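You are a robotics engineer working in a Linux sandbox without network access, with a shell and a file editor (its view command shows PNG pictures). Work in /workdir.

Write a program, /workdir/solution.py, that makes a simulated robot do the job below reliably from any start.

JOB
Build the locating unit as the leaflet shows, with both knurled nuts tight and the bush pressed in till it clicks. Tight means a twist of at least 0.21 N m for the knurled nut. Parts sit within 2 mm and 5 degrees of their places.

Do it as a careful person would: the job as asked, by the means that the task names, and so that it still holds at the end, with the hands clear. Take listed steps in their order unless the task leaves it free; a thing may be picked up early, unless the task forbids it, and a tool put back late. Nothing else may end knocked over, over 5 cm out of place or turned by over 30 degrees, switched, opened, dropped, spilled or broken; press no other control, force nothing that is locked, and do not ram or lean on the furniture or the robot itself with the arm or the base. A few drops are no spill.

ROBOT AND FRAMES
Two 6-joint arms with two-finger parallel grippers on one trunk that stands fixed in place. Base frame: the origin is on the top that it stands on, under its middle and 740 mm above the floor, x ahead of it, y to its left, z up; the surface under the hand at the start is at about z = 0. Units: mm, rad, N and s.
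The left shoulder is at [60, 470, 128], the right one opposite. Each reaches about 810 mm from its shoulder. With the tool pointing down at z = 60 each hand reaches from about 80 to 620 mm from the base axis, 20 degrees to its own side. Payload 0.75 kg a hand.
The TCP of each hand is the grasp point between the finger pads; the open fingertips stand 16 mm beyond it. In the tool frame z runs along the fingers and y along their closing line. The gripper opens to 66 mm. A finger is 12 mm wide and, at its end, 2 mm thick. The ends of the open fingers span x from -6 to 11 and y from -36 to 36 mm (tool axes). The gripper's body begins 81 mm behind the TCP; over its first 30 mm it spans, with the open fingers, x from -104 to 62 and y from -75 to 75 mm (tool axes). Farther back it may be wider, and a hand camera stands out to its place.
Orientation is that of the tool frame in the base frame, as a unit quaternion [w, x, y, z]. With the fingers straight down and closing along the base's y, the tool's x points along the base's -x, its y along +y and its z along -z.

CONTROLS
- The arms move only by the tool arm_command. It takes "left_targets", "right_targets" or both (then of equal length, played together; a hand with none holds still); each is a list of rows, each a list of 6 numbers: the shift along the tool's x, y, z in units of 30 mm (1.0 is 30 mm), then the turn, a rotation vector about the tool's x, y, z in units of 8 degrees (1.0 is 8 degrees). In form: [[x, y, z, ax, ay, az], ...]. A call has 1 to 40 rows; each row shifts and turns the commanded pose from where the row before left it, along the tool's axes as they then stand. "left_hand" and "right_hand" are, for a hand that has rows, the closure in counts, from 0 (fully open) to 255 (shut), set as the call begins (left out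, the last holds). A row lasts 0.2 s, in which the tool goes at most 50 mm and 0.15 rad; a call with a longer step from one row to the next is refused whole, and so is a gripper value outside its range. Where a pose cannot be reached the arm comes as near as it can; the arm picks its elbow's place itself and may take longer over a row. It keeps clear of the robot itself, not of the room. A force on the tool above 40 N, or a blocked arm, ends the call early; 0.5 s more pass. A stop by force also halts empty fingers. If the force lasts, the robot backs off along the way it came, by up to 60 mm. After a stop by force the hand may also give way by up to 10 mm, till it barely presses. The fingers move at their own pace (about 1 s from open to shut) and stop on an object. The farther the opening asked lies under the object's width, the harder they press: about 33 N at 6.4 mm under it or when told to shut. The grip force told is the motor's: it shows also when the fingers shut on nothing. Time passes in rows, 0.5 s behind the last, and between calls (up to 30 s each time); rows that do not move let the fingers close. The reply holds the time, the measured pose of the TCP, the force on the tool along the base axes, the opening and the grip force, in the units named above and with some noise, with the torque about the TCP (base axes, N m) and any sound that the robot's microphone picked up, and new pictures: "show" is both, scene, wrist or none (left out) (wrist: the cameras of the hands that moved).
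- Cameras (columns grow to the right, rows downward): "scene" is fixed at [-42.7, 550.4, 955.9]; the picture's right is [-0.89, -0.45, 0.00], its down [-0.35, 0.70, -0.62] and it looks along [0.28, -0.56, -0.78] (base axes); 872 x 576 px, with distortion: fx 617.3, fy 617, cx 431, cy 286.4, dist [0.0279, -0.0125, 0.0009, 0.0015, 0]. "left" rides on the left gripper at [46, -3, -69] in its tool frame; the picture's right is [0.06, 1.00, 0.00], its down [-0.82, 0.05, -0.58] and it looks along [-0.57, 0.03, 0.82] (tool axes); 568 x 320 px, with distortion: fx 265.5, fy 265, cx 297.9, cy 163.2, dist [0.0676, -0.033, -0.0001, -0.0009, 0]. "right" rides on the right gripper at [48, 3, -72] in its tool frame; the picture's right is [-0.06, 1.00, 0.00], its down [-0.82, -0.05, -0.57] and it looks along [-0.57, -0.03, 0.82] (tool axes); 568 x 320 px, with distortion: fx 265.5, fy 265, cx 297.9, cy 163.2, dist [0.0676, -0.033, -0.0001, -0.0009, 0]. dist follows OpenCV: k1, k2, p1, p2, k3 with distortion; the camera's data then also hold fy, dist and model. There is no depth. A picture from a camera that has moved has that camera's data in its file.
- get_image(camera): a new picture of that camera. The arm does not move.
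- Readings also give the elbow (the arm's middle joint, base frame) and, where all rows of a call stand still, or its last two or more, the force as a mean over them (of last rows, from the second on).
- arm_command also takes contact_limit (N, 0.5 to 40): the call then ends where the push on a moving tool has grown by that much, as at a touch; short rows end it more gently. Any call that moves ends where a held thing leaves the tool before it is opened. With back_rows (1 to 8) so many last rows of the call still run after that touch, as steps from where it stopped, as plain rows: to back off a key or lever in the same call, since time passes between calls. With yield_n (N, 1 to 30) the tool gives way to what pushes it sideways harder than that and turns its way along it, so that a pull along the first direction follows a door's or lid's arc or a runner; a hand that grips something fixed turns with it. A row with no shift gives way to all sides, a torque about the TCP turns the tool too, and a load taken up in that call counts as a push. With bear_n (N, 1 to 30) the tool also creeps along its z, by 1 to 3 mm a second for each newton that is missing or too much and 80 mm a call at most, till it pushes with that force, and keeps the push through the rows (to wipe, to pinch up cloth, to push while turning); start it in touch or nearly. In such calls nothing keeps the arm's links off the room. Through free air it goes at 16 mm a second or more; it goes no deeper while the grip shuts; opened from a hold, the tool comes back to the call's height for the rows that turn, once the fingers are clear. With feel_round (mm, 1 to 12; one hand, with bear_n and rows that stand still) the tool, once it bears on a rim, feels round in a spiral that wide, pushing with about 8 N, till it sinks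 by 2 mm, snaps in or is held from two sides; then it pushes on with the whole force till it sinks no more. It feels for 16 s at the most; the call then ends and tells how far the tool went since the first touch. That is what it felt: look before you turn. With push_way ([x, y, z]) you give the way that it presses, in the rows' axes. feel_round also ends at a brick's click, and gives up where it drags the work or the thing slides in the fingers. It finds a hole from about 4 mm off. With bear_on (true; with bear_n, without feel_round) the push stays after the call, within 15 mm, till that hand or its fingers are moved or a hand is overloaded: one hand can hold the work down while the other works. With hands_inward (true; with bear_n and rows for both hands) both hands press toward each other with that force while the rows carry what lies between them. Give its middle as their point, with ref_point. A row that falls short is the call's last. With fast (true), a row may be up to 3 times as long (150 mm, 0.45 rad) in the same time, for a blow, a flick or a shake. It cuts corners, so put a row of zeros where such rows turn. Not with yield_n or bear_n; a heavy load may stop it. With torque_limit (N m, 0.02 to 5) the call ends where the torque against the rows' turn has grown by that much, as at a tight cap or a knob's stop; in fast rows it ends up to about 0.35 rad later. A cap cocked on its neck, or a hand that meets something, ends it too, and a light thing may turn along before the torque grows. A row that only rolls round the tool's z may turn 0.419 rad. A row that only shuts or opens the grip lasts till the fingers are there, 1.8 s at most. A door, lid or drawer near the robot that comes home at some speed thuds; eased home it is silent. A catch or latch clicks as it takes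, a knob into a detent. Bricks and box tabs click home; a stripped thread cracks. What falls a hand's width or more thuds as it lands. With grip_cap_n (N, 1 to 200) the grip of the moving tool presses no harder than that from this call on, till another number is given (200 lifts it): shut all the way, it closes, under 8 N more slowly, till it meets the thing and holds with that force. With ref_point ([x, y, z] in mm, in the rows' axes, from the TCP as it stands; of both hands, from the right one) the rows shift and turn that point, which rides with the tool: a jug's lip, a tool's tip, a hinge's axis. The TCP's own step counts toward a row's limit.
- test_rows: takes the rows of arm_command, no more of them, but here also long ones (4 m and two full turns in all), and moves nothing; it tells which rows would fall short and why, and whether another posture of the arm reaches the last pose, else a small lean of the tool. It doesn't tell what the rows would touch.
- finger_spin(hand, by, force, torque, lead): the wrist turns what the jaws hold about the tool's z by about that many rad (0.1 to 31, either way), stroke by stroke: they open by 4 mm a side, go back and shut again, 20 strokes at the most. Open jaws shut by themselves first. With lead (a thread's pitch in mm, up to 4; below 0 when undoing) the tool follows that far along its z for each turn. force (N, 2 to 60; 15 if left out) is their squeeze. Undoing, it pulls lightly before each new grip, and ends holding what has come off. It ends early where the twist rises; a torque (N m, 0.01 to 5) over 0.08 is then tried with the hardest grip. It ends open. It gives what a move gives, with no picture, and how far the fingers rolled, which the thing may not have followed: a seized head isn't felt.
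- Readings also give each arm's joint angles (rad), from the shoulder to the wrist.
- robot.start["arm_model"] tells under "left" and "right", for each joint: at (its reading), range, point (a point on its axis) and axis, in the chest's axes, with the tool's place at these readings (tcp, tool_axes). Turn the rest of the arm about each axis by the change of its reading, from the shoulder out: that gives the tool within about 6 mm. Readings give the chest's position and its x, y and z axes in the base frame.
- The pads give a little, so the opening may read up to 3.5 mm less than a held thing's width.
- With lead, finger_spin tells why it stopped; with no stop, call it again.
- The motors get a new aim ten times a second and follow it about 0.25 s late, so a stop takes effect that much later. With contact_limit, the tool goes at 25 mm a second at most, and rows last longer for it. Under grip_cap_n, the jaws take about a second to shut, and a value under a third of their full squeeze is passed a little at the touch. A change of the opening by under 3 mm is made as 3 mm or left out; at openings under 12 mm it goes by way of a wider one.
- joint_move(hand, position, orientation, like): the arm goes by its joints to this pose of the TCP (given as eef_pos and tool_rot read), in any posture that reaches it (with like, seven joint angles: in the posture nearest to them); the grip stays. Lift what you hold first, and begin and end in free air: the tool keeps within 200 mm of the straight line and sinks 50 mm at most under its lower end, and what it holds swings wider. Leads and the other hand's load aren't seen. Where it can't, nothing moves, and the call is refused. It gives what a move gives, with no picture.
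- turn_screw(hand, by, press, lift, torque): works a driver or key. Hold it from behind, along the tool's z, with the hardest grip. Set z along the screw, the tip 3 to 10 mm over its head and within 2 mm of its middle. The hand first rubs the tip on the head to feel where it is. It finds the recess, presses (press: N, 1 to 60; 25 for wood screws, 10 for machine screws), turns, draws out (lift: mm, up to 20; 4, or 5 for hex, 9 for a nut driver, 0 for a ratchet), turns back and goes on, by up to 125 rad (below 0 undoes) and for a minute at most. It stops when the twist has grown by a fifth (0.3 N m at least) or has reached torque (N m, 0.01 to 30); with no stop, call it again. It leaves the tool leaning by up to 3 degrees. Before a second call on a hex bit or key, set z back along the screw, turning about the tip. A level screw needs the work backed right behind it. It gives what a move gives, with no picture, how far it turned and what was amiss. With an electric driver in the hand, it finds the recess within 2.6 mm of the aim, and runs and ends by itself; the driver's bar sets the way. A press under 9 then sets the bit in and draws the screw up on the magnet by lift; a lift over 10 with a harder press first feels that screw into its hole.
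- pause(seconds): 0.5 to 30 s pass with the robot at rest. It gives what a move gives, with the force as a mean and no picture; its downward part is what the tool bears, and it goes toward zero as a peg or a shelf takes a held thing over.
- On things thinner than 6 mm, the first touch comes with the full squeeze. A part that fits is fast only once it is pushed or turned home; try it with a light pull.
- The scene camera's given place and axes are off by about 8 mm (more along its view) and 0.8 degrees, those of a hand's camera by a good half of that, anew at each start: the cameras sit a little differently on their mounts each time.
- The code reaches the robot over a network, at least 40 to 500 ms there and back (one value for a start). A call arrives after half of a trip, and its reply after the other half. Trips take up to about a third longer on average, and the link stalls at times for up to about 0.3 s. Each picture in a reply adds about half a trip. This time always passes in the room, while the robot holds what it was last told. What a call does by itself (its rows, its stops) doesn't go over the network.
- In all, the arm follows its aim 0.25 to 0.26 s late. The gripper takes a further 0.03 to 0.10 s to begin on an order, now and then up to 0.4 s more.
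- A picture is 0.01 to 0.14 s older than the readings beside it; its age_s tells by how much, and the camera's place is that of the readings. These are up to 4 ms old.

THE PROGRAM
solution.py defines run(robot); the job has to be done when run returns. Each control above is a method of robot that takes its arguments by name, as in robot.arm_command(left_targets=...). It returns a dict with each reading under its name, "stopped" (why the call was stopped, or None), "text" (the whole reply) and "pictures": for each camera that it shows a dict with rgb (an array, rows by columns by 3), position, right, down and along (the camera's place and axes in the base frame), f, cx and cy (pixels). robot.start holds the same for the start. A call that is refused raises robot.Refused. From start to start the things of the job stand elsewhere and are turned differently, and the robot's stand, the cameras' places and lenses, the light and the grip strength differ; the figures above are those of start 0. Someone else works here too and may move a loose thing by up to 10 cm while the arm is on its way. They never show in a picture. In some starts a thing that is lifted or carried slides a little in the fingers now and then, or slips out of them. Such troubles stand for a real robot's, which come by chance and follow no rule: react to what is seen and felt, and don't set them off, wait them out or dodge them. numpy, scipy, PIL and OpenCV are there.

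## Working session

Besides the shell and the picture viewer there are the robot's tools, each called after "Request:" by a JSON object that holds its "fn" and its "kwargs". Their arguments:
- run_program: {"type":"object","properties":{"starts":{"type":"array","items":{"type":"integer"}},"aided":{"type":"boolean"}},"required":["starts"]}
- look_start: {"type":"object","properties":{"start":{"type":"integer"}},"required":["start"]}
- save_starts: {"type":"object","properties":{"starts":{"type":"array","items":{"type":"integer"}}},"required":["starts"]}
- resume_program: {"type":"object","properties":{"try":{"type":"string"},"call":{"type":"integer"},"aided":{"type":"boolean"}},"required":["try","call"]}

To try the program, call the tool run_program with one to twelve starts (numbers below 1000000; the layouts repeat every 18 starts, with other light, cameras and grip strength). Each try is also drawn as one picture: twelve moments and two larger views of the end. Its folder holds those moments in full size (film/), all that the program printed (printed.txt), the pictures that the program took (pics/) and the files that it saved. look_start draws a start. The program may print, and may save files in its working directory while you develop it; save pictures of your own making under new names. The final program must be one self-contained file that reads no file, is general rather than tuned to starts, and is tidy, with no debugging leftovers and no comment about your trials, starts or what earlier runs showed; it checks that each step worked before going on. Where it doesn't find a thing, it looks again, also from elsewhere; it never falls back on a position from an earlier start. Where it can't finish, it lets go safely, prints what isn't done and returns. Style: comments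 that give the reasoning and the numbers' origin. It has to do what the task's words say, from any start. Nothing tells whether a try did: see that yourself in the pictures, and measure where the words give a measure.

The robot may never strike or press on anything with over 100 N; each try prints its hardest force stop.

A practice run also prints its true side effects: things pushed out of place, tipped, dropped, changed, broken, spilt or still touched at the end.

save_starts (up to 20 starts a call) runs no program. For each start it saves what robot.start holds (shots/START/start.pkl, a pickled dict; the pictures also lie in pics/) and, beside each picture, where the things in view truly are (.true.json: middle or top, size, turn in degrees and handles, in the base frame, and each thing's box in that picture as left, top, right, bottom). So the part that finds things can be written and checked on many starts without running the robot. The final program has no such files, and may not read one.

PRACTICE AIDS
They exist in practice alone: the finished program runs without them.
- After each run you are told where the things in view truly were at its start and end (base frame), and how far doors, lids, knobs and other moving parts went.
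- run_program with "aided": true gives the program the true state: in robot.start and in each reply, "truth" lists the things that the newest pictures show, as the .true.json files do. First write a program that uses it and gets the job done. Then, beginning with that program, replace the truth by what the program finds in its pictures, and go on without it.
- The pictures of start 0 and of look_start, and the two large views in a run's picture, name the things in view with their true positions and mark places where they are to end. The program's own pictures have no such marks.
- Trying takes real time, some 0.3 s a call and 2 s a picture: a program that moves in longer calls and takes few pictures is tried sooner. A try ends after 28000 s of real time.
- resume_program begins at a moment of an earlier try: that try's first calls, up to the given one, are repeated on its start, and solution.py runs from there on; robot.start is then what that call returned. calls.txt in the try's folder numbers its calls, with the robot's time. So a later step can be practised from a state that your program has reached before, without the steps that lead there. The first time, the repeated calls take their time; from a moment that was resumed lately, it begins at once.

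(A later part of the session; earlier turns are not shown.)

```bash
cd /workdir && cat src/c_vision.py src/d_world.py
```

```text
# ---------------------------------------------------------------------------------------------- pictures

# Ranges of log(red / green), log(blue / green) and log(green), each less that of the wooden top in the same
# camera, which takes out the light and the colour cast. They were read off the things in many pictures.
COLOURS = {
    'wood': ((-0.05, 0.07), (-0.1, 0.06), (-0.6, 0.4)),
    'white': ((-0.26, -0.12), (0.17, 0.36), (-0.25, 1.0)),
    'steel': ((-0.3, -0.12), (0.19, 0.45), (-0.5, 1.0)),
    'polished': ((-0.3, 0.02), (0.0, 0.45), (-0.8, 0.8)),
    'black': ((-0.32, -0.08), (0.17, 0.5), (-2.5, -0.2)),
    'yellow': ((-0.18, 0.1), (-2.0, -0.38), (-0.1, 0.8)),
    'brass': ((-0.2, 0.1), (-2.0, 0.3), (-0.8, 0.9)),
    'orange': ((0.22, 0.8), (-1.0, 0.05), (-0.6, 0.5)),
    'red': ((0.38, 1.5), (0.17, 0.5), (-1.3, 0.3)),
    'green': ((-1.8, -0.65), (-0.4, 0.25), (-0.6, 0.6)),
    'blue': ((-1.5, -0.5), (0.68, 1.4), (-1.0, 0.4)),
}


def sample(image, pixels, how=cv2.INTER_LINEAR):
    pixels = pixels.astype(np.float32)
    return cv2.remap(image, pixels[..., 0], pixels[..., 1], how)


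class View:
    """A picture freed of its distortion. Poses are given in the camera's frame."""

    def __init__(self, picture, camera):
        self.camera = camera
        self.focal, self.centre = np.array([picture['f'], picture['fy']]), np.array([picture['cx'], picture['cy']])
        matrix = np.array([[self.focal[0], 0, self.centre[0]], [0, self.focal[1], self.centre[1]], [0, 0, 1]])
        height, width = picture['rgb'].shape[:2]
        u, v = cv2.initUndistortRectifyMap(matrix, np.array(picture['dist'], float), None, matrix, (width, height), cv2.CV_32F)
        straight = cv2.remap(picture['rgb'].astype(np.float32), u, v, cv2.INTER_CUBIC, borderMode=cv2.BORDER_REPLICATE)
        self.image = np.maximum(cv2.GaussianBlur(straight, (0, 0), 0.7), 0)
        self.valid = ((u > 2) & (u < width - 3) & (v > 2) & (v < height - 3)).astype(np.uint8)
        self.valid[[0, -1]] = self.valid[:, [0, -1]] = 0
        self.frame = self.valid.copy()
        # Slopes are taken as a share of the brightness around, so that an edge in the shade counts as well.
        self.brightness = cv2.GaussianBlur(self.image.mean(2), (0, 0), 4) + 40
        self.slopes = [cv2.Sobel(self.image, -1, i, 1 - i, scale=1 / 8) for i in (1, 0)]
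        self.wood = np.zeros(3)
        self.likeness = {}

    def project(self, points):
        return points[..., :2] / np.maximum(points[..., 2:], 1) * self.focal + self.centre

    def shows(self, points):
        pixels = np.clip(self.project(points).round(), 0, np.array(self.valid.shape[::-1]) - 1).astype(int)
        return (self.valid[pixels[..., 1], pixels[..., 0]] > 0) & (points[..., 2] > 20)

    def normals(self, points, tangents):
        along = unit(self.project(points + 0.1 * tangents) - self.project(points))
        return np.c_[-along[:, 1], along[:, 0]]

    def with_fingers(self):
        self.valid = self.frame.copy()
        return self

    def mask_fingers(self, tool, width):
        self.with_fingers()
        self.likeness = {}
        self.__dict__.pop('ridges', None)
        for side in (-1, 1):
            corners = self.project(apply(tool, finger_outline(width, side)))
            # Behind its tapered end a finger widens and fills the picture's lower corner.
            back = corners[0] + 0.15 * (corners[0] - corners[1])
            beyond = [corners[-1] + 3 * (corners[-1] - corners[-2]), (back[0] + side * 900, 2000), back + (side * 900, -150), back]
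            polygon = [np.vstack([corners, beyond]).round().astype(np.int32)]
            cv2.fillPoly(self.valid, polygon, 0)
            cv2.polylines(self.valid, polygon, True, 0, 7)

    @cached_property
    def tints(self):
        red, green, blue = np.log(self.image + 10).transpose(2, 0, 1)
        return np.dstack([red - green, blue - green, green])

    def like(self, colour):
        """How well each pixel fits a colour, from 0 to 1."""
        if colour not in self.likeness:
            low, high = np.array(COLOURS[colour]).T + self.wood
            outside = np.maximum(np.maximum(low - self.tints, self.tints - high), 0) / (0.06, 0.08, 0.15)
            self.likeness[colour] = (np.exp(-0.5 * (outside ** 2).sum(2)) * self.valid).astype(np.float32)
        return self.likeness[colour]

    @staticmethod
    def strength(contrast):
        """Grain and noise stay under about 1.5 % of the brightness a pixel; 5 % is a clear edge."""
        return np.clip((contrast - 0.015) / 0.035, 0, 1)

    @cached_property
    def ridges(self):
        """Thin edges as vectors at twice their angle, so that clutter of all directions sums to nothing."""
        across, down = self.slopes
        double = np.dstack([(across ** 2 - down ** 2).sum(2), 2 * (across * down).sum(2)])
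        size = np.sqrt(np.linalg.norm(double, axis=2))
        angle = 0.5 * np.arctan2(double[..., 1], double[..., 0])
        grid, step = np.dstack(np.indices(size.shape)[::-1]), np.dstack([np.cos(angle), np.sin(angle)])
        crest = (size >= sample(size, grid + step)) & (size > sample(size, grid - step))
        return (unit(double) * (self.strength(size / self.brightness) * crest * self.valid)[..., None]).astype(np.float32)

    def crossings(self, pixels, normals, reach, contrast):
        """The edges met along each normal: their offsets in pixels and their strengths."""
        offsets = np.arange(-reach, reach + 0.1, 0.5)
        path = pixels[:, None] + offsets[:, None] * normals[:, None]
        across, down = (sample(slope, path, cv2.INTER_CUBIC) for slope in self.slopes)
        nx, ny = normals.T[:, :, None, None]
        size, skew = np.linalg.norm(across * nx + down * ny, axis=2), np.linalg.norm(across * ny - down * nx, axis=2)
        before, here, after = size[:, :-2], size[:, 1:-1], size[:, 2:]
        crest = (here > before) & (here >= after) & (here > 1.6 * skew[:, 1:-1])
        crest &= sample(self.valid, path[:, 1:-1], cv2.INTER_NEAREST) > 0
        peak = np.clip(0.25 * (before - after) / np.minimum(before - 2 * here + after, -1e-6), -0.5, 0.5)
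        return offsets[1:-1] + peak, crest * self.strength(here / contrast / np.maximum(sample(self.brightness, path[:, 1:-1]), 40))


class Match:
    """A shape fitted to the edges in a view.

    It starts from one pose and is held near the expected one by that pose's covariance. The outcome: pose,
    information (what the picture alone tells about it), seen (the share of its edges in sight), quality (the
    share of those that were found), rims (the same without the flanks, which fit as well when the thing slides
    along them) and colour (how well its skin has the right one).
    """

    def __init__(self, view, shape, start, expected, covariance, others, reach):
        self.view, self.shape, self.pose = view, shape, start
        self.seen = self.quality = self.rims = self.colour = self.strain = self.rest = 0.0
        firmness = np.linalg.inv(covariance)
        # Each sample is drawn to the edges near it; "near" narrows from the reach down to under a pixel.
        for widths in np.geomspace(reach / 2, 0.7, 12).reshape(4, 3):
            samples = shape.edges(inverse(self.pose)[:3, 3])
            in_sight = self._in_sight(samples[:, :3], others)
            self.seen, samples = in_sight.sum() / max(len(samples), 1), samples[in_sight]
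            if len(samples) < 12:
                self.seen = 0.0
                return
            points, rotation = apply(self.pose, samples[:, :3]), self.pose[:3, :3]
            pixels, normals = view.project(points), view.normals(points, samples[:, 3:6] @ rotation.T)
            pull = normals * view.focal / points[:, 2:]
            pull = np.c_[pull, -(pull * points[:, :2]).sum(1) / points[:, 2]] @ rotation
            jacobian = np.c_[pull, np.cross(samples[:, :3], pull)]
            offsets, strengths = view.crossings(pixels, normals, np.ceil(2 * widths[0]) + 1, shape.contrast)
            # Neighbouring samples err alike, so all together count as 40 at most, of half a pixel each.
            trust = min(1, 40 / len(samples), len(np.unique(pixels // 3, axis=0)) / len(samples)) / 0.5 ** 2
            step, strain = np.zeros(6), between(expected, self.pose)
            for width in np.repeat(widths, 2):
                near = strengths * np.exp(-0.5 * ((offsets - (jacobian @ step)[:, None]) / width) ** 2)
                total = near.sum(1) + 1e-9
                weighted = jacobian.T * (trust * total / (total + 0.25))
                self.information, pull = weighted @ jacobian, weighted @ ((near * offsets).sum(1) / total)
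                step = np.linalg.solve(self.information + firmness, pull - firmness @ strain)
            self.pose, self.pull = moved(self.pose, step), pull - self.information @ step
        found = (strengths * (abs(offsets - (jacobian @ step)[:, None]) < 1.0)).max(1)
        self.quality, self.rims = found.mean(), found @ samples[:, 6] / max(samples[:, 6].sum(), 1)
        self.strain = np.sqrt((strain + step) @ firmness @ (strain + step))
        self.colour = self._likeness(shape.skin, others, 1) * (1 - self._likeness(shape.beside, others, 0))

    def _likeness(self, points, others, unseen):
        points = points[~self.shape.body.hide(points, inverse(self.pose)[:3, 3])]
        points = apply(self.pose, points[self._in_sight(points, others)])
        return sample(self.view.like(self.shape.colour), self.view.project(points)[None]).mean() if len(points) else unseen

    @property
    def merit(self):
        return (self.quality + self.rims) / 2 * (0.5 + 0.5 * self.colour) * min(1, 0.5 + self.seen) - 0.01 * self.strain

    @property
    def convincing(self):
        return self.seen > 0.15 and self.quality > 0.5 and self.colour > 0.4 and self.strain < 6

    def _in_sight(self, points, others):
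        points = apply(self.pose, points)
        return self.view.shows(points) & ~others.hide(points, np.zeros(3))


def best_shifts(view, shape, starts, plane, radius):
    """Slides each start pose over a disc in a plane (two unit vectors); gives (score, pose), the best first."""
    pixel = max(starts[0][2, 3], 50) / view.focal[0]
    blur = float(np.clip(radius / pixel / 8, 1.5, 5).round(0))
    key = ('ridges', blur)
    if key not in view.likeness:
        view.likeness[key] = cv2.GaussianBlur(view.ridges, (0, 0), blur) * np.float32(2.5 * blur)
    steps = np.arange(-radius, radius + 1e-6, radius / np.ceil(radius / (1.4 * blur * pixel)))
    shifts = np.array([(a, b) for a in steps for b in steps if np.hypot(a, b) <= radius + 1e-6]) @ plane
    found = []
    for start in starts:
        eye = inverse(start)[:3, 3]
        samples = shape.edges(eye)
        samples = samples[::len(samples) // 130 + 1]
        points = apply(start, samples[:, :3])
        nx, ny = view.normals(points, samples[:, 3:6] @ start[:3, :3].T).T
        ridges = sample(view.likeness[key], view.project(points + shifts[:, None]))
        scores = np.minimum(ridges[..., 0] * (nx * nx - ny * ny) + ridges[..., 1] * 2 * nx * ny, 1).mean(1)
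        skin = apply(start, shape.skin[~shape.body.hide(shape.skin, eye)])
        if len(skin):
            scores *= 0.2 + sample(view.like(shape.colour), view.project(skin + shifts[:, None])).mean(1)
        if len(shape.beside):
            scores *= 1 - sample(view.like(shape.colour), view.project(apply(start, shape.beside) + shifts[:, None])).mean(1)
        found.append((scores.max(), pose(shifts[scores.argmax()]) @ start))
    return sorted(found, key=lambda entry: -entry[0])


# ---------------------------------------------------------------------------------------------- the estimate

class Thing:
    """Something with an uncertain pose relative to its parent (None for the robot's base frame)."""

    def __init__(self, kind=None):
        self.kind, self.shape = kind, SHAPES.get(kind, Shape())
        self.parent, self.local, self.slots = None, np.eye(4), None

    @property
    def pose(self):
        return self.local if self.parent is None else self.parent.pose @ self.local

    def twists(self):
        """How an error in each of its six values moves it, as twists in the base frame."""
        return adjoint(self.pose)

    def correct(self, step):
        self.local = moved(self.local, step)


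class Joints(Thing):
    """An arm's end. Its six values are the joints' offsets from their readings, which stay nearly constant."""

    def __init__(self, hand):
        super().__init__()
        self.hand, self.reading, self.offsets = hand, np.zeros(6), np.zeros(6)

    @property
    def pose(self):
        return forward(self.hand, self.reading + self.offsets)

    def twists(self):
        axes, points, _ = links(self.hand, self.reading + self.offsets)
        return np.c_[np.cross(points, axes), axes].T

    def correct(self, step):
        self.offsets = self.offsets + step


def spread(across, up, tilt, turn):
    """Standard deviations of a pose: sideways and along its z in mm, tilt and turn in degrees."""
    return np.array([across, across, up, tilt * DEG, tilt * DEG, turn * DEG])


class World:
    """One Kalman filter over the arms, the cameras and all things that have been found."""

    # What no number of edges makes up for: a model's small errors and the lens's.
    FIT_FLOOR = np.diag(spread(0.12, 0.2, 0.12, 0.08) ** 2)

    def __init__(self):
        self.things, self.covariance = [], np.zeros((0, 0))
        self.wood, self.bare = {}, np.zeros(GRID.shape[:2], bool)

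    def put(self, thing, local, deviations, parent=None):
        """Enters a thing, or forgets what was known of it."""
        if thing.slots is None:
            thing.slots = slice(len(self.covariance), len(self.covariance) + 6)
            self.covariance = np.pad(self.covariance, (0, 6))
        if thing not in self.things:
            self.things.append(thing)
        thing.local, thing.parent = local, parent
        self.fade(thing, 0, deviations)
        return thing

    def fade(self, thing, keep, deviations, about=np.eye(4)):
        """Keeps a share of a thing's error and adds new uncertainty, with turns about a point of the thing."""
        self.covariance[thing.slots] *= keep
        self.covariance[:, thing.slots] *= keep
        self.covariance[thing.slots, thing.slots] += adjoint(about) * np.square(deviations) @ adjoint(about).T

    def drop(self, thing):
        if thing in self.things:
            self.things.remove(thing)

    def all(self, kind):
        return [thing for thing in self.things if thing.kind == kind]

    def solids(self, frame=np.eye(4), without=()):
        into = inverse(frame)
        placed = [(into @ thing.pose, thing.shape.solids) for thing in self.things if thing not in without]
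        return Solids([(where @ middle, half, is_round) for where, solids in placed + [(into, STAND)]
                       for middle, half, is_round in solids])

    def relative(self, camera, thing):
        """A thing's pose in a camera, how it depends on the filter's values, and its covariance."""
        jacobian = np.zeros((6, len(self.covariance)))
        for link, sign in ((thing, 1), (camera, -1)):
            while link is not None:
                jacobian[:, link.slots] += sign * link.twists()
                link = link.parent
        jacobian = adjoint(inverse(thing.pose)) @ jacobian
        return inverse(camera.pose) @ thing.pose, jacobian, jacobian @ self.covariance @ jacobian.T + self.FIT_FLOOR

    def absorb(self, thing, match):
        """The filter's update, repeated because the first corrections of the joints are large."""
        soften = np.linalg.inv(np.eye(6) + match.information @ self.FIT_FLOOR)
        information, pull = soften @ match.information, soften @ match.pull
        total = np.zeros(len(self.covariance))
        for _ in range(3):
            expected, jacobian, _ = self.relative(match.view.camera, thing)
            shared = self.covariance @ jacobian.T
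            gain = shared @ np.linalg.inv(np.eye(6) + information @ jacobian @ shared)
            step = gain @ (pull - information @ (between(match.pose, expected) - jacobian @ total)) - total
            total += step
            for each in self.things:
                each.correct(step[each.slots])
        self.covariance = self.covariance - gain @ information @ shared.T
        self.covariance = (self.covariance + self.covariance.T) / 2

    def view(self, picture, camera):
        """Prepares a picture. Colours are judged against the wood in each camera's first, wide picture."""
        view = View(picture, camera)
        if camera not in self.wood:
            tints = view.tints[view.valid > 0]
            wooden = (tints[:, 0] > 0.1) & (tints[:, 0] < 0.5) & (tints[:, 1] < -0.18) & (tints[:, 1] > -0.7) & (tints[:, 2] > 4.2)
            self.wood[camera] = np.median(tints[wooden if wooden.any() else ~wooden], axis=0)
        view.wood = self.wood[camera]
        return view

    def match(self, view, thing, shape=None):
        """Fits a thing near where it is expected, as widely as that is uncertain. Nothing is changed yet."""
        shape = shape or thing.shape
        expected, _, covariance = self.relative(view.camera, thing)
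        others = self.solids(view.camera.pose, without=[thing])
        pixel = max(expected[2, 3], 50) / view.focal[0]
        deviations = np.sqrt(np.diag(covariance))
        radius = min(3 * deviations[:2].max(), 120)
        swing = 2.5 * deviations[5] if shape.period else 0
        starts = [expected]
        if radius + swing * shape.radius > 6 * pixel and expected[2, 3] > 50:
            # Turn and height are stepped so that the outline shifts by some five pixels from one to the next.
            span = shape.radius / pixel / 5
            turns = np.linspace(-swing, swing, 2 * min(round(swing * span), 5) + 1) if swing * span > 0.5 else [0]
            rise = 2.5 * deviations[2]
            count = min(round(rise / np.linalg.norm(expected[:3, 3]) * span), 6)
            tried = [expected @ pose((0, 0, up), rot_z(turn)) for turn in turns
                     for up in (np.linspace(-rise, rise, 2 * count + 1) if count else [0])]
            starts += [start for _, start in best_shifts(view, shape, tried, expected[:3, :2].T, radius)[:6]]
        blur = radius + 3 * (deviations[2] + deviations[3:5].max() * shape.radius)
        matches = [Match(view, shape, start, expected, covariance, others, np.clip(blur / pixel, 3, 8)) for start in starts]
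        return max(matches, key=lambda match: match.merit)

    def track(self, view, thing, shape=None, quality=0.5):
        """Updates a thing from a view if it is there."""
        match = self.match(view, thing, shape)
        found = match.convincing and match.quality > quality
        if found:
            self.absorb(thing, match)
        return found

    def track_held(self, view, part, pinch):
        """Updates a part that is pinched at a point along its y. It may have slid on the pads or swung between them."""
        steady = self.match(view, part)
        expected, _, covariance = self.relative(view.camera, part)
        covariance = covariance + adjoint(pinch) * SLIDE ** 2 @ adjoint(pinch).T
        swung = [expected @ pinch @ pose(rotation=rot_y(swing * DEG)) @ inverse(pinch) for swing in range(-20, 21, 4)]
        starts = swung[3:8] + [start for _, start in best_shifts(view, part.shape, swung, expected[:3, [0, 2]].T, 8)[:4]]
        others = self.solids(view.camera.pose, without=[part])
        slid = max((Match(view, part.shape, start, expected, covariance, others, 8) for start in starts), key=lambda match: match.merit)
        # One camera tells little about depth and tilt, so a slide counts only if it shifts the outline clearly.
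        rims = part.shape.fixed_edges[:, :3]
        shift = np.linalg.norm(view.project(apply(slid.pose, rims)) - view.project(apply(steady.pose, rims)), axis=1).mean()
        if slid.seen > 0.15 and slid.quality > 0.5 and slid.rims > max(steady.rims + 0.3, 0.7) and shift > 3:
            print(f'    SLID {between(expected @ pinch, slid.pose @ pinch).round(2)} rims {steady.rims:.2f} -> {slid.rims:.2f}')
            self.fade(part, 1, SLIDE, pinch)
            self.absorb(part, slid)
        elif steady.seen > 0.15 and steady.quality > 0.5:
            self.absorb(part, steady)
        else:
            print(f'    held part unseen q {steady.quality:.2f} {slid.quality:.2f} c {steady.colour:.2f} seen {steady.seen:.2f}')

    def note_bare_top(self, view):
        """Marks where the wood shows: there is clutter on the top that has no model."""
        points = apply(inverse(view.camera.pose), GRID)
        self.bare |= view.shows(points) & (points[..., 2] < 500) & (sample(view.like('wood'), view.project(points)) > 0.5)

    def rests(self, kind, place):
        """The heights at which a thing of this kind can stand at a place, the likeliest first."""
        for thing in self.all('board'):
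            if thing.shape.body.distance(apply(inverse(thing.pose), [(*place, BOARD_TOP / 2)]))[0] < 0:
                return KEPT_AT.get(kind, []) + [BOARD_TOP]
        return [RAIL_TOP, 0.0] if 'shim' in kind else [0.0]

    def search(self, view, kind, farthest, astray):
        """Looks for one more thing of a kind, up to a distance; one that is astray may rest at any of its heights.

        Gives the matches that convince, the best first.
        """
        shape, into = SHAPES[kind], inverse(view.camera.pose)
        radius = 0.4 * shape.radius + 15 if shape.period else 22
        eye = view.camera.pose[:3, 3]
        others = self.solids(view.camera.pose)
        proposals = []
        for place in LEAFLET_SEEDS if kind == 'leaflet' else self._seeds(view, shape, farthest):
            # Turning in steps that shift its far end by 8 mm keeps an outline within the blur of the coarse search.
            turns = np.arange(0, shape.period, 8 / shape.radius) if shape.period else [heading(eye[:2] - place)]
            if kind == 'leaflet':
                turns = np.arange(-0.5, 0.5, 0.05)
            for height in self.rests(kind, place)[:None if astray else 1]:
                starts = [into @ pose((*place, height), rot_z(turn)) for turn in turns]
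                proposals += best_shifts(view, shape, starts, into[:3, :2].T, radius)[:2]
        proposals = [start for _, start in sorted(proposals, key=lambda entry: -entry[0]) if self._stands_free(shape, start, others)]
        matches = []
        for start in proposals[:12]:
            covariance = self._covariance_at(view.camera, view.camera.pose @ start) + np.diag(RESTING ** 2)
            match = Match(view, shape, start, start, covariance, others, 6)
            heights = self.rests(kind, (view.camera.pose @ match.pose)[:2, 3])
            match.rest = round((view.camera.pose @ start)[2, 3])
            # The leaflet is too big for one picture, but a corner with two clean edges tells enough.
            enough = match.seen > 0.18 and match.quality > 0.85 if kind == 'leaflet' else match.seen > 0.4 and match.quality > 0.65
            if match.convincing and enough and match.rest in heights and self._stands_free(shape, match.pose, others):
                matches.append((match.merit - 0.06 * heights.index(match.rest), match))
        return [match for _, match in sorted(matches, key=lambda entry: -entry[0])]

    @staticmethod
    def _stands_free(shape, where, others):
        """Nothing known may lie on the line of sight to its top, or a stud could pass for a dowel behind it."""
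        top = apply(where, (0, 0, shape.height + 1))
        sight = top - unit(top) * np.arange(0, 150, 4)[:, None]
        return others.distance(np.vstack([sight, apply(where, (0, 0, shape.height / 2))])).min() > 0.9

    def _seeds(self, view, shape, farthest):
        """Round things are sought all over the top; for the others only the best patches of their colour are tried."""
        spacing = 5 if shape.period else 30
        places = np.dstack(np.meshgrid(np.arange(-90, 760, spacing), np.arange(-640, 641, spacing), indexing='ij')).astype(float)
        middle = shape.skin.mean(0)
        points = apply(inverse(view.camera.pose), np.dstack([places + (middle[0], 0), np.full(places.shape[:2], middle[2] + 8)]))
        in_sight = view.shows(points) & (np.linalg.norm(points, axis=2) < farthest)
        if not shape.period:
            return places[cv2.dilate(in_sight.astype(np.uint8), np.ones((3, 3))) * (points[..., 2] > 40) > 0]
        like, size = sample(view.like(shape.colour), view.project(points)) * in_sight, shape.radius / 3 / spacing
        patch = cv2.GaussianBlur(like, (0, 0), size) - 0.7 * cv2.GaussianBlur(like, (0, 0), 2.5 * size)
        peaks = (patch == cv2.dilate(patch, np.ones((int(2 * size) | 1,) * 2))) & (patch > 0.08)
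        return places[peaks][np.argsort(-patch[peaks])[:8]]

    def _covariance_at(self, camera, where):
        """How uncertain a known pose is as a camera sees it."""
        probe = Thing()
        probe.local, probe.slots = where, slice(0, 6)
        _, jacobian, _ = self.relative(camera, probe)
        jacobian[:, probe.slots] -= np.eye(6)
        return jacobian @ self.covariance @ jacobian.T

    def enter(self, thing, match):
        """Enters a thing that was found, flat on what it rests on."""
        where = match.view.camera.pose @ match.pose
        self.put(thing, pose((*where[:2, 3], match.rest), rot_z(heading(where[:3, 0]))), RESTING * (3, 3, 1, 1, 1, 2))
        self.absorb(thing, match)
        return thing


GRID = np.stack(np.meshgrid(np.arange(-90, 760, 5.0), np.arange(-640, 641, 5.0), 0.0, indexing='ij'), -1)[:, :, 0]
LEAFLET_SEEDS = np.array([(x, y) for x in range(400, 800, 120) for y in range(-420, 421, 120)])
# How far a part may get out of place in the fingers; the pads allow no more than a slide and a swing.
SLIDE = np.array([3, 0.5, 3, 0.7 * DEG, 7 * DEG, 0.7 * DEG])
# A thing that rests somewhere is level and at a known height; its place and turn are free.
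RESTING = spread(10, 0.3, 0.2, 10)
# On the parts board, the dowels stand in holes and the washers lie on posts.
KEPT_AT = {'dowel': [5.0], 'washer': [34.0]}
```

```bash
cd /workdir && cat dev/harness.py dev/mock.py dev/tail0.py dev/ed.py dev/lg.py dev/ov.py; ls runs; df -h /workdir | tail -1; free -m; nproc
```

```text
"""dev harness: logs every call, draws overlays, keeps checkpoints for resume_program"""
import os, re, sys, time, pickle, traceback, builtins
os.environ['OMP_NUM_THREADS']='1'
import numpy as np, cv2
import S, dbg, cfg
cv2.setNumThreads(1)
try:
    import threadpoolctl; threadpoolctl.threadpool_limits(1)
except Exception: pass
G=dict(n=0,job=None,view=None,truth={},t=0,out='.')
def pack(r):
    r=dict(r)
    if 'pictures' in r: r['pictures']={k:dict(p,rgb=cv2.imencode('.png',p['rgb'])[1]) for k,p in r['pictures'].items()}
    return r
def unpack(r):
    r=dict(r)
    if 'pictures' in r: r['pictures']={k:dict(p,rgb=cv2.imdecode(p['rgb'],1)) for k,p in r['pictures'].items()}
    return r
def load(folder):
    out=[]
    with open(folder+'/log.pkl','rb') as f:
        while True:
            try: out.append(pickle.load(f))
            except Exception: return out
def flush_view():
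    if G['view'] is None or G['job'] is None: return
    n,v=G['view']; G['view']=None; W=G['job'].world; cam=v.camera.pose; items=[]
    for t in W.things:
        if t.kind and len(t.shape.fixed_edges): items.append((t.shape,S.inverse(cam)@t.pose,(0,255,0) if t.parent is not None and t.parent.kind is None else (255,0,255),W.solids(cam,[t])))
    im=dbg.overlay(S,v,items,2); cv2.putText(im,str(n),(6,24),0,.8,(255,255,0),2)
    os.makedirs(G['out']+'/ov',exist_ok=True); cv2.imwrite(f"{G['out']}/ov/{n:04d}.jpg",im[:,:,::-1],[1,88])
class Proxy:
    def __init__(s,robot):
        s._r=robot; s.start=robot.start; s.Refused=robot.Refused; s._f=open('log.pkl','ab'); s._log('start',{},robot.start)
    def _log(s,name,kw,r):
        pickle.dump((G['n'],name,kw,pack(r) if isinstance(r,dict) else r),s._f); s._f.flush()
        if isinstance(r,dict):
            G['t']=r.get('time_s',G['t']); G['last']=r
            if r.get('truth'): G['truth']=r['truth']
    def __getattr__(s,name):
        def call(**kw):
            flush_view(); G['n']+=1
            try: r=getattr(s._r,name)(**kw)
            except s.Refused as e: s._log(name,kw,str(e)); print('REFUSED',name,e); raise
            s._log(name,kw,r)
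            odd=[l for l in r['text'].split('\n') if not re.match(r'(time_s|left|right|chest|truth)',l)]
            if (odd or r.get('stopped')) and name!='test_rows': print('   !!',name,r.get('stopped'),' / '.join(odd)[:400])
            return r
        return call
    def __reduce__(s): return (type(None),())
class Replay(Proxy):
    def __init__(s,log,n=0):
        s._l={e[0]:e for e in log}; s.start=unpack(log[0][3]); s.Refused=type('Refused',(Exception,),{}); G['n']=n
    def __getattr__(s,name):
        def call(**kw):
            flush_view(); G['n']+=1
            if G['n'] not in s._l or s._l[G['n']][1]!=name: raise SystemExit(f"replay ends at {G['n']}")
            r=s._l[G['n']][3]
            if isinstance(r,str): raise s.Refused(r)
            if kw.get('show')=='wrist' and not r['pictures']: raise SystemExit(f"replay diverges at {G['n']}")
            G['t']=r.get('time_s',G['t']); G['last']=r
            if r.get('truth'): G['truth']=r['truth']
            return unpack(r)
        return call
def checkpoint(tag):
    job=G['job']; os.makedirs(G['out']+'/ck',exist_ok=True)
    for a in job.arms: a.reply={k:v for k,v in a.reply.items() if k!='pictures'}
    pickle.dump(job,open(f"{G['out']}/ck/{G['n']}.pkl",'wb')); print('== checkpoint',tag)
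def restore(path,robot):
    job=pickle.load(open(path,'rb')); job.robot=robot
    for a in job.arms: a.robot=robot
    for t in job.world.things:
        if t.kind: t.shape=S.SHAPES[t.kind]
    G['job']=job; return job
def truth_of(kind):
    T=G['truth']; T=T.get('things',[]) if isinstance(T,dict) else T
    return [(t['centre'],t['yaw'],t['tilt'],t['foot_top_z']) for t in T if t['name']==dbg.NAMES.get(kind,kind)]
def report(job,start):
    T=dbg.truths(start%18); out=[]
    for t in job.world.things:
        if t.kind and t.kind!='rails':
            tt=T.get(dbg.NAMES.get(t.kind,t.kind))
            e=min((t.pose[:3,3]-(*x['centre'][:2],x['foot_top_z'][0]) for x in tt),key=np.linalg.norm) if tt else None
            out.append(f"{t.kind}{'@' if e is None else ' '}{','.join('%.0f'%x for x in (t.pose[:3,3] if e is None else e))}")
    print(' | '.join(out),'MISSING',job.missing())
    for a in job.arms: print(a.hand,np.degrees(a.joints.offsets).round(1),a.camera.local[:3,3].round(1))
def install():
    if G.get('installed'): return
    G['installed']=True
    real=builtins.print
    def stamped(*a,**k): real(f"[{G['n']} {G['t']:.0f}s]",*a,**k,flush=True)
    S.print=stamped; globals()['print']=stamped
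    view=S.Arm._view
    def _view(s,r): v=view(s,r); G['view']=(G['n'],v); return v
    S.Arm._view=_view
    init=S.Job.__init__
    def _init(s,r): init(s,r); G['job']=s
    S.Job.__init__=_init
    cfg.install(sys.modules[__name__])
def run(robot):
    install(); G['start']=int(os.getcwd().split('start')[-1].split('_')[0]); t0=time.process_time()
    try: cfg.main(sys.modules[__name__],Proxy(robot))
    except Exception: print(traceback.format_exc())
    flush_view(); print('cpu %.0f s'%(time.process_time()-t0))
"""dry run of the job logic with a perfect arm and stubbed vision: mock.py [-v] layouts..."""
import sys,time,types,traceback; sys.path.insert(0,'/workdir/dev')
import S; from dbg import *
from scipy.spatial.transform import Rotation as Rot
BASE={0:(339,-50),1:(357,94),2:(293,126),3:(300,-60),4:(255,37),5:(286,110),6:(322,61),7:(320,-20),8:(350,-50),9:(185,111),10:(240,35),11:(289,39),12:(327,29),13:(340,-51),14:(254,63),15:(338,44),16:(296,92),17:(343,66)}
V='-v' in sys.argv
class Robot:
    Refused=type('Refused',(Exception,),{})
    def __init__(s,i):
        s.start=pickle.load(open(f'/workdir/shots/{i}/start.pkl','rb')); s.r={k:v for k,v in s.start.items() if k not in('pictures',)}; s.t=0; s.strokes=0; s.low=1e9; s.calls=0
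        s.C={h:S.pose(s.r[h+'_eef_pos'],S.quaternion_matrix(s.r[h+'_tool_rot'])) for h in S.HANDS}
    def reply(s,h):
        C=s.C[h]; s.calls+=1; s.r[h+'_eef_pos']=list(C[:3,3]); s.r[h+'_tool_rot']=list(np.roll(Rot.from_matrix(C[:3,:3]).as_quat(),1))
        return dict(s.r,stopped=None,text='',pictures={},time_s=s.t)
    def joint_move(s,hand,position,orientation,like): s.t+=1; return s.reply(hand)
    def arm_command(s,**k):
        h='left' if 'left_targets' in k else 'right'; arm=s.job.arms[h=='right']; W=s.job.world; heard=None
        if h+'_hand' in k:
            s.r[h+'_width']=66.4*(1-k[h+'_hand']/255)
            if k[h+'_hand']==255:
                near=min((t for t in W.things if t.kind in S.GRIPS),key=lambda t:np.linalg.norm(S.apply(t.pose,(0,0,S.GRIPS[t.kind][1]))-S.apply(s.C[h],(0,0,10))))
                s.r[h+'_width']=S.GRIPS[near.kind][0]-.8
        for row in k[h+'_targets']:
            assert np.linalg.norm(row[:3])*30<50 and (np.linalg.norm(row[3:])*8*S.DEG<.15 or np.abs(row[:5]).max()<1e-4),row
            s.C[h]=S.moved(s.C[h],np.array(row)*np.repeat([30,8*S.DEG],3)); s.t+=.2
            q=S.joints_for(h,s.C[h]); e=S.ease(h,q)
            if e<-.03: s.bad.add((s.kind,h,'ease %.2f'%e,tuple(q.round(1).tolist())))
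        s.t+=.8; tw=0
        if 'torque_limit' in k: s.strokes+=1
        if s.strokes>=7:
            tw=.5
            if k.get(h+'_hand',255)<255: s.strokes=0
        s.r[h+'_wrist_torque']=list(-tw*s.C[h][:3,2]); r=s.reply(h)
        if s.kind=='bush' and abs(s.r[h+'_width']-19.5)<1 and s.C[h][2,3]<80: r['heard']='snap'
        return r
def dry(i):
    R=Robot(i); R.bad=set(); job=R.job=S.Job(R); W=job.world; T=truths(i); R.kind='prepare'; W.bare[(S.GRID[...,0]>0)&(S.GRID[...,0]<600)]=True
    def put(k,x,y,z,yaw): return W.put(S.Thing(k),S.pose((x,y,z),S.rot_z(yaw*S.DEG)),S.spread(1,1,.1,.1))
    put('base',*BASE[i],0,0); t=T.get('leaflet',[dict(centre=(650,-25),yaw=-90)])[0]; put('leaflet',t['centre'][0]-18,t['centre'][1],0,t['yaw']+90)
    for k in S.WANTED:
        if k not in('base','leaflet'):
            for t in T.get(NAMES.get(k,k),[]):
                th=put(k,*t['centre'][:2],t['foot_top_z'][0],t['yaw'])
                if 'shim' in k: W.put(S.Thing('rails'),S.raised(th.pose,-20),np.zeros(6))
    miss=job.missing()
    for k in miss:
        while k in job.missing(): W.put(S.Thing(k),S.pose((W.all('red shim')[0].pose[:3,3]+W.all('blue shim')[0].pose[:3,3])/2,W.all('red shim')[0].pose[:3,:3]),S.spread(1,1,.1,.1))
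    job.prepare(); out=[]
    for step in job.steps:
        R.kind=step.kind; t0=time.process_time(); lines.clear()
        try: job.do(step)
        except S.Trouble as e: out.append(f'FAILED {e} {lines[-1:]}'); step.done=True; step.part=step.part or job.loose(step.kind)[0]; continue
        out.append(step.kind[:3]+':'+'>'.join(l.split(': ')[1][0].upper()+l.split('lean ')[1].split(',')[0]+'/'+l.split('cost ')[1][:3] if 'lean' in l else '!'+l for l in lines if not l.startswith(' '))+('(%.0fs)'%(time.process_time()-t0))*(time.process_time()-t0>6))
    R.kind='end'
    for a in job.arms: a.park()
    print(i,'%.0fs %d calls'%(R.t,R.calls),miss or '',' '.join(out),list(R.bad)[:3])
lines=[]
def pr(*a):
    lines.append(' '.join(map(str,a)))
    if V: print(*a)
S.print=pr
S.Arm._friction=lambda s,q:(np.zeros(6),np.zeros(6))
S.Arm._view=lambda s,r:types.SimpleNamespace(camera=s.camera,**{'with_fingers':lambda:None})
S.Arm.find_fingers=lambda s,v:None
S.World.track=lambda s,*a,**k:True
S.World.track_held=lambda s,*a,**k:True
S.World.note_bare_top=lambda s,v:None
S.World.match=lambda s,v,t,shape=None:types.SimpleNamespace(convincing=True,merit=1,quality=1,rims=1,seen=1,colour=1,pose=S.inverse(v.camera.pose)@t.pose)
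if __name__=='__main__':
    for i in [int(a) for a in sys.argv[1:] if a!='-v'] or range(18):
        try: dry(i)
        except Exception: print(i,traceback.format_exc())
import sys
sys.path.insert(0, '/workdir/dev')


def run(robot):
    import harness
    harness.run(robot)
def sub(p,a,b):
    import glob
    p=glob.glob(f'/workdir/src/{p}_*.py')[0] if len(p)==1 else p
    s=open(p).read(); assert s.count(a)>=1,('MISSING',p,a[:70]); open(p,'w').write(s.replace(a,b))
def cut(p,a,b,new):
    """replaces from the start of a up to the start of b"""
    import glob
    p=glob.glob(f'/workdir/src/{p}_*.py')[0]; s=open(p).read(); i=s.index(a); j=s.index(b,i+1) if b else len(s); open(p,'w').write(s[:i]+new+s[j:])
import sys,glob; sys.path.insert(0,'/workdir/dev')
import harness as H, numpy as np,re
# lg.py RUN from to hand [kind]
L=H.load(glob.glob(f'/workdir/runs/{sys.argv[1]}*')[0]); a,b,h=int(sys.argv[2]),int(sys.argv[3]),sys.argv[4]
for n,name,kw,r in L:
    if a<=n<=b:
        k={x:(len(y) if 'targets' in x else y) for x,y in kw.items() if x not in('show','like','position','orientation','hand')}
        if isinstance(r,str): print(n,name,k,r); continue
        if h+'_eef_pos' not in r: print(n,name,r['text'][:200]); continue
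        odd=[l for l in r['text'].split('\n') if not re.match(r'(time_s|left|right|chest|truth)',l)]
        T=r.get('truth') or []; T=T.get('things',[]) if isinstance(T,dict) else T
        t=[(t['centre'],t['yaw'],t['tilt']) for t in T if len(sys.argv)>5 and sys.argv[5] in t['name']]
        print(n,'%.0f'%r['time_s'],name[:8],list(k.values()),r[h+'_eef_pos'],'F',r[h+'_contact_force'],'T',r[h+'_wrist_torque'],'w',r[h+'_width'],r[h+'_finger_force'],'q6',r[h+'_joint angles'][6],' / '.join(odd)[:230],t or '')
import sys,glob; sys.path.insert(0,'/workdir/dev')
from dbg import *
# ov.py RUN n n n ... [s=scale] [c=cols] [crop=x0,y0,x1,y1 in picture px]
o=dict(a.split('=') for a in sys.argv if '=' in a); A=[a for a in sys.argv[1:] if '=' not in a]
d=A[0] if '/' in A[0] else glob.glob(f'/workdir/runs/{A[0]}*')[0]; ims=[]
for n in A[1:]:
    im=cv2.imread(f'{d}/ov/{int(n):04d}.jpg')[:,:,::-1]
    if 'crop' in o:
        x0,y0,x1,y1=[2*int(x) for x in o['crop'].split(',')]; im=im[y0:y1,x0:x1].copy(); cv2.putText(im,n,(4,16),0,.6,(255,255,0),2)
    s=float(o.get('s',.75)); ims.append(cv2.resize(im,None,fx=s,fy=s,interpolation=cv2.INTER_AREA if s<1 else cv2.INTER_CUBIC))
montage(ims,int(o.get('c',2)),'/workdir/tmp/a.png')
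002_start1
003_start0
004_start4
005_start13
005_start16
005_start6
006_start13
007_start13
008_start13
009_start9
010_start0
010_start2
011_start0
011_start2
012_start0
013_start0
/dev/vda        252G  2.1G   80G   3% /
               total        used        free      shared  buff/cache   available
Mem:            3984         347        3652          13         205        3637
Swap:              0           0           0
2
```

```bash
cd /workdir && export OMP_NUM_THREADS=1 OPENBLAS_NUM_THREADS=1; cat runs/013_start0/printed.txt | cut -c1-220 | tail -80; python dev/lg.py 013 196 260 right nut | cut -c1-260
```

```text
[188 546s] == checkpoint nut
/workdir/dev/S.py:1103: RuntimeWarning: overflow encountered in multiply
  bare = 5 * cv2.distanceTransform(cv2.medianBlur(world.bare.astype(np.uint8), 3), cv2.DIST_L2, 3)[::5, ::5].ravel()
[188 546s] nut: right arm, lean 0, cost 0.3 
[199 578s]     over the seat, off by [ 0.39 -1.28  0.68] mm [-0.02  0.25  0.19] deg
[200 580s]     over the seat, off by [ 0.47  0.85 -0.85] mm [ 0.1  -0.04  0.  ] deg
[201 584s]     over the seat, off by [ 0.24 -1.02  3.59] mm [-0.24  0.12 -0.1 ] deg
[202 586s]     lowered to 86.5, lag 3.04, off [-0.45  0.46] [12.5, 18.9, 6.1]
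[203 587s]     end: part at [-0.47  0.46  9.89 -0.    0.01 -0.  ]
[204 591s]     twist 0.04 q6 2.79 w 28.1
[205 595s]     stroke 0: found True nut at [ 0.06 -0.5   8.53 -0.   -0.   -0.  ] tool miss [ 0.3  0.5 10.2]
[208 604s]     twist 0.03 q6 2.80 w 26.2
[209 609s]     stroke 1: found True nut at [-0.07 -1.07  7.46 -0.    0.    0.  ] tool miss [ 0.7  0.3 -5.4]
[212 618s]     twist 0.10 q6 2.80 w 26.2
[213 622s]     stroke 2: found True nut at [-0.44 -0.56  6.62 -0.01  0.01 -0.  ] tool miss [ 3.4  0.2 -5.2]
[216 631s]     twist 0.04 q6 2.80 w 26.6
[217 636s]     stroke 3: found True nut at [-0.38 -0.64  5.16 -0.02 -0.   -0.  ] tool miss [ 2.6  0.1 -5.4]
[220 645s]    !! arm_command stopped in row 14 (right hand): the torque grew by the amount asked; the commanded pose is now the measured one stopped in row 14 (right hand): the torque grew by the amount asked; the comman
[220 645s]     twist -0.02 q6 1.90 w 26.2
[221 646s]     twist 0.06 q6 1.908 goal 1.925 w 25.8
[228 669s]     twist 0.08 q6 2.79 w 28.5
[229 673s]     stroke 5: found True nut at [-0.35 -0.27  1.62 -0.   -0.02  0.  ] tool miss [ 2.2  0.3 -4.7]
[232 682s]     twist 0.24 q6 2.79 w 27.0
[233 684s]     twist 0.23 q6 2.818 goal 2.830 w 27.0
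[234 685s]     twist 0.39 q6 2.842 goal 2.860 w 27.0
[235 687s]     twist 0.31 q6 2.873 goal 2.890 w 27.0
[236 688s]     twist 0.32 q6 2.897 goal 2.920 w 26.6
[237 689s]     twist 0.33 q6 2.931 goal 2.950 w 26.6
[238 691s]     twist 0.39 q6 2.953 goal 2.980 w 26.6
[240 694s]    TRUTH nut ([340.0, -2.0, 90.0], -11.0, 0, [80.0, 100.0]) seat [339.1  -2.8  79.6]
[240 694s] == checkpoint end
[240 694s] cpu 5 s
196 564 arm_comm [5] [367.0, -233.8, 88.2] F [1.1, 1.6, -8.2] T [0.18, -0.22, 0.0] w 28.1 33.1 q6 0.093  [([369.0, -233.0, 78.0], 102.0, 1), ([379.0, -296.0, 32.0], 101.0, 0)]
197 572 arm_comm [40] [344.4, -9.2, 147.8] F [-12.6, -20.1, -7.2] T [0.25, -0.09, -0.03] w 28.1 33.6 q6 -2.663  [([345.0, -7.0, 138.0], -79.0, 1), ([379.0, -296.0, 32.0], 101.0, 0)]
198 574 arm_comm [3] [342.8, -6.1, 148.2] F [-12.1, -21.2, -7.8] T [0.15, -0.2, -0.04] w 28.1 33.0 q6 -2.728  [([343.0, -4.0, 139.0], -75.0, 1), ([379.0, -296.0, 32.0], 101.0, 0)]
199 578 arm_comm [12] [338.2, -2.6, 114.5] F [13.4, 20.6, 2.6] T [-0.33, 0.05, 0.01] w 28.1 33.4 q6 -2.721  [([339.0, -1.0, 105.0], -75.0, 1), ([379.0, -296.0, 32.0], 101.0, 0)]
200 580 arm_comm [10] [339.2, -4.3, 112.8] F [15.0, 22.7, 2.3] T [-0.26, 0.08, 0.0] w 28.1 33.1 q6 -2.723  [([340.0, -3.0, 103.0], -75.0, 1), ([379.0, -296.0, 32.0], 101.0, 0)]
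201 584 arm_comm [10] [338.4, -2.8, 117.1] F [9.9, 14.5, 2.0] T [-0.22, 0.21, 0.05] w 28.1 32.9 q6 -2.721  [([339.0, -1.0, 108.0], -75.0, 1), ([379.0, -296.0, 32.0], 101.0, 0)]
202 586 arm_comm [4] [339.6, -3.8, 108.4] F [12.5, 18.9, 6.1] T [-0.37, 0.28, -0.02] w 28.1 33.3 q6 -2.721  [([340.0, -2.0, 99.0], -76.0, 0), ([379.0, -296.0, 32.0], 101.0, 0)]
203 587 arm_comm [2] [339.6, -3.8, 108.4] F [12.0, 17.1, 3.6] T [-0.3, 0.29, -0.01] w 28.1 32.6 q6 -2.721  [([340.0, -2.0, 99.0], -76.0, 0), ([379.0, -296.0, 32.0], 101.0, 0)]
204 591 arm_comm [16, 0.15, 255] [339.1, -3.5, 107.2] F [7.1, 10.7, -2.9] T [-0.36, 0.18, 0.05] w 28.1 32.7 q6 2.793  [([340.0, -2.0, 97.0], -31.0, 0), ([379.0, -296.0, 32.0], 101.0, 0)]
205 595 arm_comm [17, 94] [338.6, -3.5, 107.8] F [8.7, 11.9, 1.6] T [-0.13, 0.01, -0.02] w 41.0 0.0 q6 -2.801  [([340.0, -2.0, 97.0], -31.0, 0), ([379.0, -296.0, 32.0], 101.0, 0)]
206 599 arm_comm [11, 94] [340.5, -3.5, 104.8] F [12.6, 18.8, 3.0] T [-0.3, 0.1, 0.05] w 41.0 0.1 q6 -2.709  [([340.0, -2.0, 97.0], -31.0, 0), ([379.0, -296.0, 32.0], 101.0, 0)]
207 600 arm_comm [3] [337.4, -4.2, 95.8] F [1.4, 1.7, 4.8] T [-0.23, 0.14, 0.0] w 41.0 0.0 q6 -2.705  [([340.0, -2.0, 97.0], -31.0, 0), ([379.0, -296.0, 32.0], 101.0, 0)]
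208 604 arm_comm [16, 0.15, 255] [338.7, -5.3, 93.2] F [-2.7, -9.2, 2.5] T [0.3, 0.06, 0.02] w 26.2 33.4 q6 2.798  [([340.0, -2.0, 96.0], 14.0, 0), ([379.0, -296.0, 32.0], 101.0, 0)]
209 609 arm_comm [17, 94] [337.8, -3.7, 92.2] F [-3.1, -5.7, -0.2] T [0.18, -0.26, 0.0] w 41.0 0.0 q6 -2.801  [([340.0, -2.0, 96.0], 61.0, 0), ([379.0, -296.0, 32.0], 101.0, 0)]
210 612 arm_comm [11, 94] [338.4, -2.9, 101.7] F [2.2, 0.9, 4.9] T [-0.2, 0.25, 0.04] w 41.0 0.1 q6 -2.709  [([340.0, -2.0, 96.0], 61.0, 0), ([379.0, -296.0, 32.0], 101.0, 0)]
211 613 arm_comm [3] [337.7, -3.5, 94.4] F [3.8, 4.5, 4.6] T [-0.27, 0.07, 0.03] w 41.0 0.0 q6 -2.709  [([340.0, -2.0, 96.0], 61.0, 0), ([379.0, -296.0, 32.0], 101.0, 0)]
212 618 arm_comm [16, 0.15, 255] [338.8, -4.8, 92.0] F [-8.9, -15.4, 0.7] T [0.32, -0.31, 0.08] w 26.2 33.0 q6 2.796  [([340.0, -2.0, 95.0], 106.0, 0), ([379.0, -296.0, 32.0], 101.0, 0)]
213 622 arm_comm [17, 94] [336.3, -5.2, 91.8] F [2.9, 4.6, 5.6] T [-0.36, -0.03, -0.05] w 42.6 1.3 q6 -2.801  [([340.0, -2.0, 95.0], 106.0, 0), ([379.0, -296.0, 32.0], 101.0, 0)]
214 626 arm_comm [11, 94] [339.1, -3.8, 100.3] F [1.9, 3.0, 5.6] T [-0.31, 0.08, 0.02] w 42.2 0.0 q6 -2.709  [([340.0, -2.0, 95.0], 106.0, 0), ([379.0, -296.0, 32.0], 101.0, 0)]
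215 627 arm_comm [3] [338.6, -4.1, 97.1] F [-1.0, -0.6, 3.9] T [-0.31, 0.09, 0.02] w 42.2 0.1 q6 -2.709  [([340.0, -2.0, 95.0], 106.0, 0), ([379.0, -296.0, 32.0], 101.0, 0)]
216 631 arm_comm [16, 0.15, 255] [339.0, -4.5, 94.5] F [-1.4, -3.7, 4.4] T [-0.12, 0.05, 0.04] w 26.6 32.8 q6 2.798  [([340.0, -2.0, 94.0], 150.0, 0), ([379.0, -296.0, 32.0], 101.0, 0)]
217 636 arm_comm [17, 94] [336.9, -4.7, 91.9] F [6.9, 10.1, 8.3] T [-0.29, 0.01, -0.1] w 41.4 0.4 q6 -2.793  [([340.0, -2.0, 94.0], 150.0, 0), ([379.0, -296.0, 32.0], 101.0, 0)]
218 639 arm_comm [11, 94] [338.7, -4.7, 102.6] F [13.5, 20.6, 2.9] T [-0.32, 0.07, 0.05] w 41.4 0.1 q6 -2.709  [([340.0, -2.0, 94.0], 150.0, 0), ([379.0, -296.0, 32.0], 101.0, 0)]
219 640 arm_comm [3] [337.5, -4.1, 92.8] F [-10.2, -18.7, -3.9] T [0.28, -0.13, 0.0] w 41.4 0.0 q6 -2.707  [([340.0, -2.0, 94.0], 150.0, 0), ([379.0, -296.0, 32.0], 101.0, 0)]
220 645 arm_comm [16, 0.15, 255] [338.3, -2.6, 92.2] F [5.7, 9.9, 6.9] T [0.19, -0.24, -0.03] w 26.2 32.9 q6 1.894 stopped in row 14 (right hand): the torque grew by the amount asked; the commanded pose is now the measured one [([340.0, -2.0, 93.0], -100.0, 0)
221 646 arm_comm [3] [338.3, -2.6, 92.3] F [-3.6, -5.6, -3.7] T [0.1, -0.21, 0.05] w 25.8 33.5 q6 1.906  [([340.0, -2.0, 93.0], -101.0, 0), ([379.0, -296.0, 32.0], 101.0, 0)]
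222 648 arm_comm [1, 94] [337.7, -3.0, 93.9] F [-8.5, -15.2, -3.4] T [0.33, -0.09, 0.0] w 42.2 0.0 q6 1.913  [([340.0, -2.0, 93.0], -101.0, 0), ([379.0, -296.0, 32.0], 101.0, 0)]
223 650 arm_comm [9] [337.9, -2.6, 123.2] F [-12.6, -20.3, -5.8] T [0.21, -0.27, -0.02] w 42.2 0.2 q6 1.916  [([340.0, -2.0, 93.0], -101.0, 0), ([379.0, -296.0, 32.0], 101.0, 0)]
224 651 joint_mo [] [338.2, -3.0, 120.0] F [-0.2, 0.2, 4.1] T [0.0, 0.03, -0.02] w 42.2 0.0 q6 1.916  [([340.0, -2.0, 93.0], -101.0, 0), ([379.0, -296.0, 32.0], 101.0, 0)]
225 660 arm_comm [40, 94] [338.6, -2.9, 130.9] F [14.6, 23.8, 4.1] T [-0.21, 0.19, -0.02] w 42.2 0.1 q6 -2.704  [([340.0, -2.0, 93.0], -101.0, 0), ([379.0, -296.0, 32.0], 101.0, 0)]
226 663 arm_comm [11, 94] [336.8, -2.3, 100.7] F [1.0, 0.8, 3.8] T [-0.19, 0.13, 0.03] w 42.2 0.0 q6 -2.7  [([340.0, -2.0, 93.0], -101.0, 0), ([379.0, -296.0, 32.0], 101.0, 0)]
227 664 arm_comm [3] [336.8, -2.2, 98.4] F [1.0, 3.0, 4.6] T [-0.29, 0.07, -0.03] w 42.2 0.0 q6 -2.71  [([340.0, -2.0, 93.0], -101.0, 0), ([379.0, -296.0, 32.0], 101.0, 0)]
228 669 arm_comm [16, 0.15, 255] [338.9, -3.5, 95.6] F [-1.1, -1.3, 3.1] T [-0.22, -0.22, 0.08] w 28.5 33.1 q6 2.793  [([340.0, -2.0, 91.0], -56.0, 0), ([379.0, -296.0, 32.0], 101.0, 0)]
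229 673 arm_comm [17, 94] [338.0, -3.7, 94.2] F [-6.7, -12.4, -2.4] T [0.2, -0.02, -0.05] w 41.4 0.1 q6 -2.798  [([340.0, -2.0, 91.0], -56.0, 0), ([379.0, -296.0, 32.0], 101.0, 0)]
230 676 arm_comm [11, 94] [341.1, -2.5, 108.6] F [12.4, 19.6, 3.0] T [-0.28, 0.08, 0.05] w 41.4 0.1 q6 -2.709  [([340.0, -2.0, 91.0], -56.0, 0), ([379.0, -296.0, 32.0], 101.0, 0)]
231 678 arm_comm [3] [339.7, -3.1, 94.7] F [-9.3, -17.5, -3.5] T [0.27, -0.08, -0.01] w 41.4 0.0 q6 -2.698  [([340.0, -2.0, 91.0], -56.0, 0), ([379.0, -296.0, 32.0], 101.0, 0)]
232 682 arm_comm [16, 0.15, 255] [339.6, -2.5, 92.1] F [3.5, 4.5, 5.0] T [-0.1, 0.3, 0.25] w 27.0 32.8 q6 2.791  [([340.0, -2.0, 90.0], -3.0, 0), ([379.0, -296.0, 32.0], 101.0, 0)]
233 684 arm_comm [3] [339.6, -2.6, 92.1] F [-7.3, -14.3, -0.5] T [0.32, 0.03, 0.22] w 27.0 32.9 q6 2.817  [([340.0, -2.0, 90.0], -4.0, 0), ([379.0, -296.0, 32.0], 101.0, 0)]
234 685 arm_comm [3] [339.5, -2.8, 92.1] F [-6.1, -13.1, -0.3] T [0.35, 0.08, 0.38] w 27.0 32.8 q6 2.84  [([340.0, -2.0, 90.0], -5.0, 0), ([379.0, -296.0, 32.0], 101.0, 0)]
235 687 arm_comm [3] [339.6, -2.9, 92.1] F [9.9, 13.7, 11.4] T [-0.23, 0.58, 0.33] w 27.0 32.9 q6 2.871  [([340.0, -2.0, 90.0], -6.0, 0), ([379.0, -296.0, 32.0], 101.0, 0)]
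236 688 arm_comm [3] [339.6, -2.9, 92.1] F [-1.4, -4.9, 1.6] T [0.2, -0.02, 0.31] w 26.6 33.4 q6 2.897  [([340.0, -2.0, 90.0], -7.0, 0), ([379.0, -296.0, 32.0], 101.0, 0)]
237 689 arm_comm [3] [339.6, -3.0, 92.1] F [0.0, -3.7, 1.8] T [0.12, 0.06, 0.33] w 26.6 33.2 q6 2.93  [([340.0, -2.0, 90.0], -9.0, 0), ([379.0, -296.0, 32.0], 101.0, 0)]
238 691 arm_comm [3] [339.6, -3.0, 92.1] F [-5.3, -13.6, 0.5] T [0.34, -0.01, 0.38] w 26.6 32.9 q6 2.953  [([340.0, -2.0, 90.0], -10.0, 0), ([379.0, -296.0, 32.0], 101.0, 0)]
239 692 arm_comm [1, 94] [345.0, -6.5, 92.2] F [0.1, -6.4, 3.0] T [0.07, -0.07, 0.02] w 41.0 0.1 q6 2.983  [([340.0, -2.0, 90.0], -11.0, 0), ([379.0, -296.0, 32.0], 101.0, 0)]
240 694 arm_comm [9] [338.8, -2.0, 130.2] F [-10.6, -18.4, -5.6] T [0.3, -0.06, 0.02] w 41.8 0.0 q6 2.985  [([340.0, -2.0, 90.0], -11.0, 0), ([379.0, -296.0, 32.0], 101.0, 0)]
```

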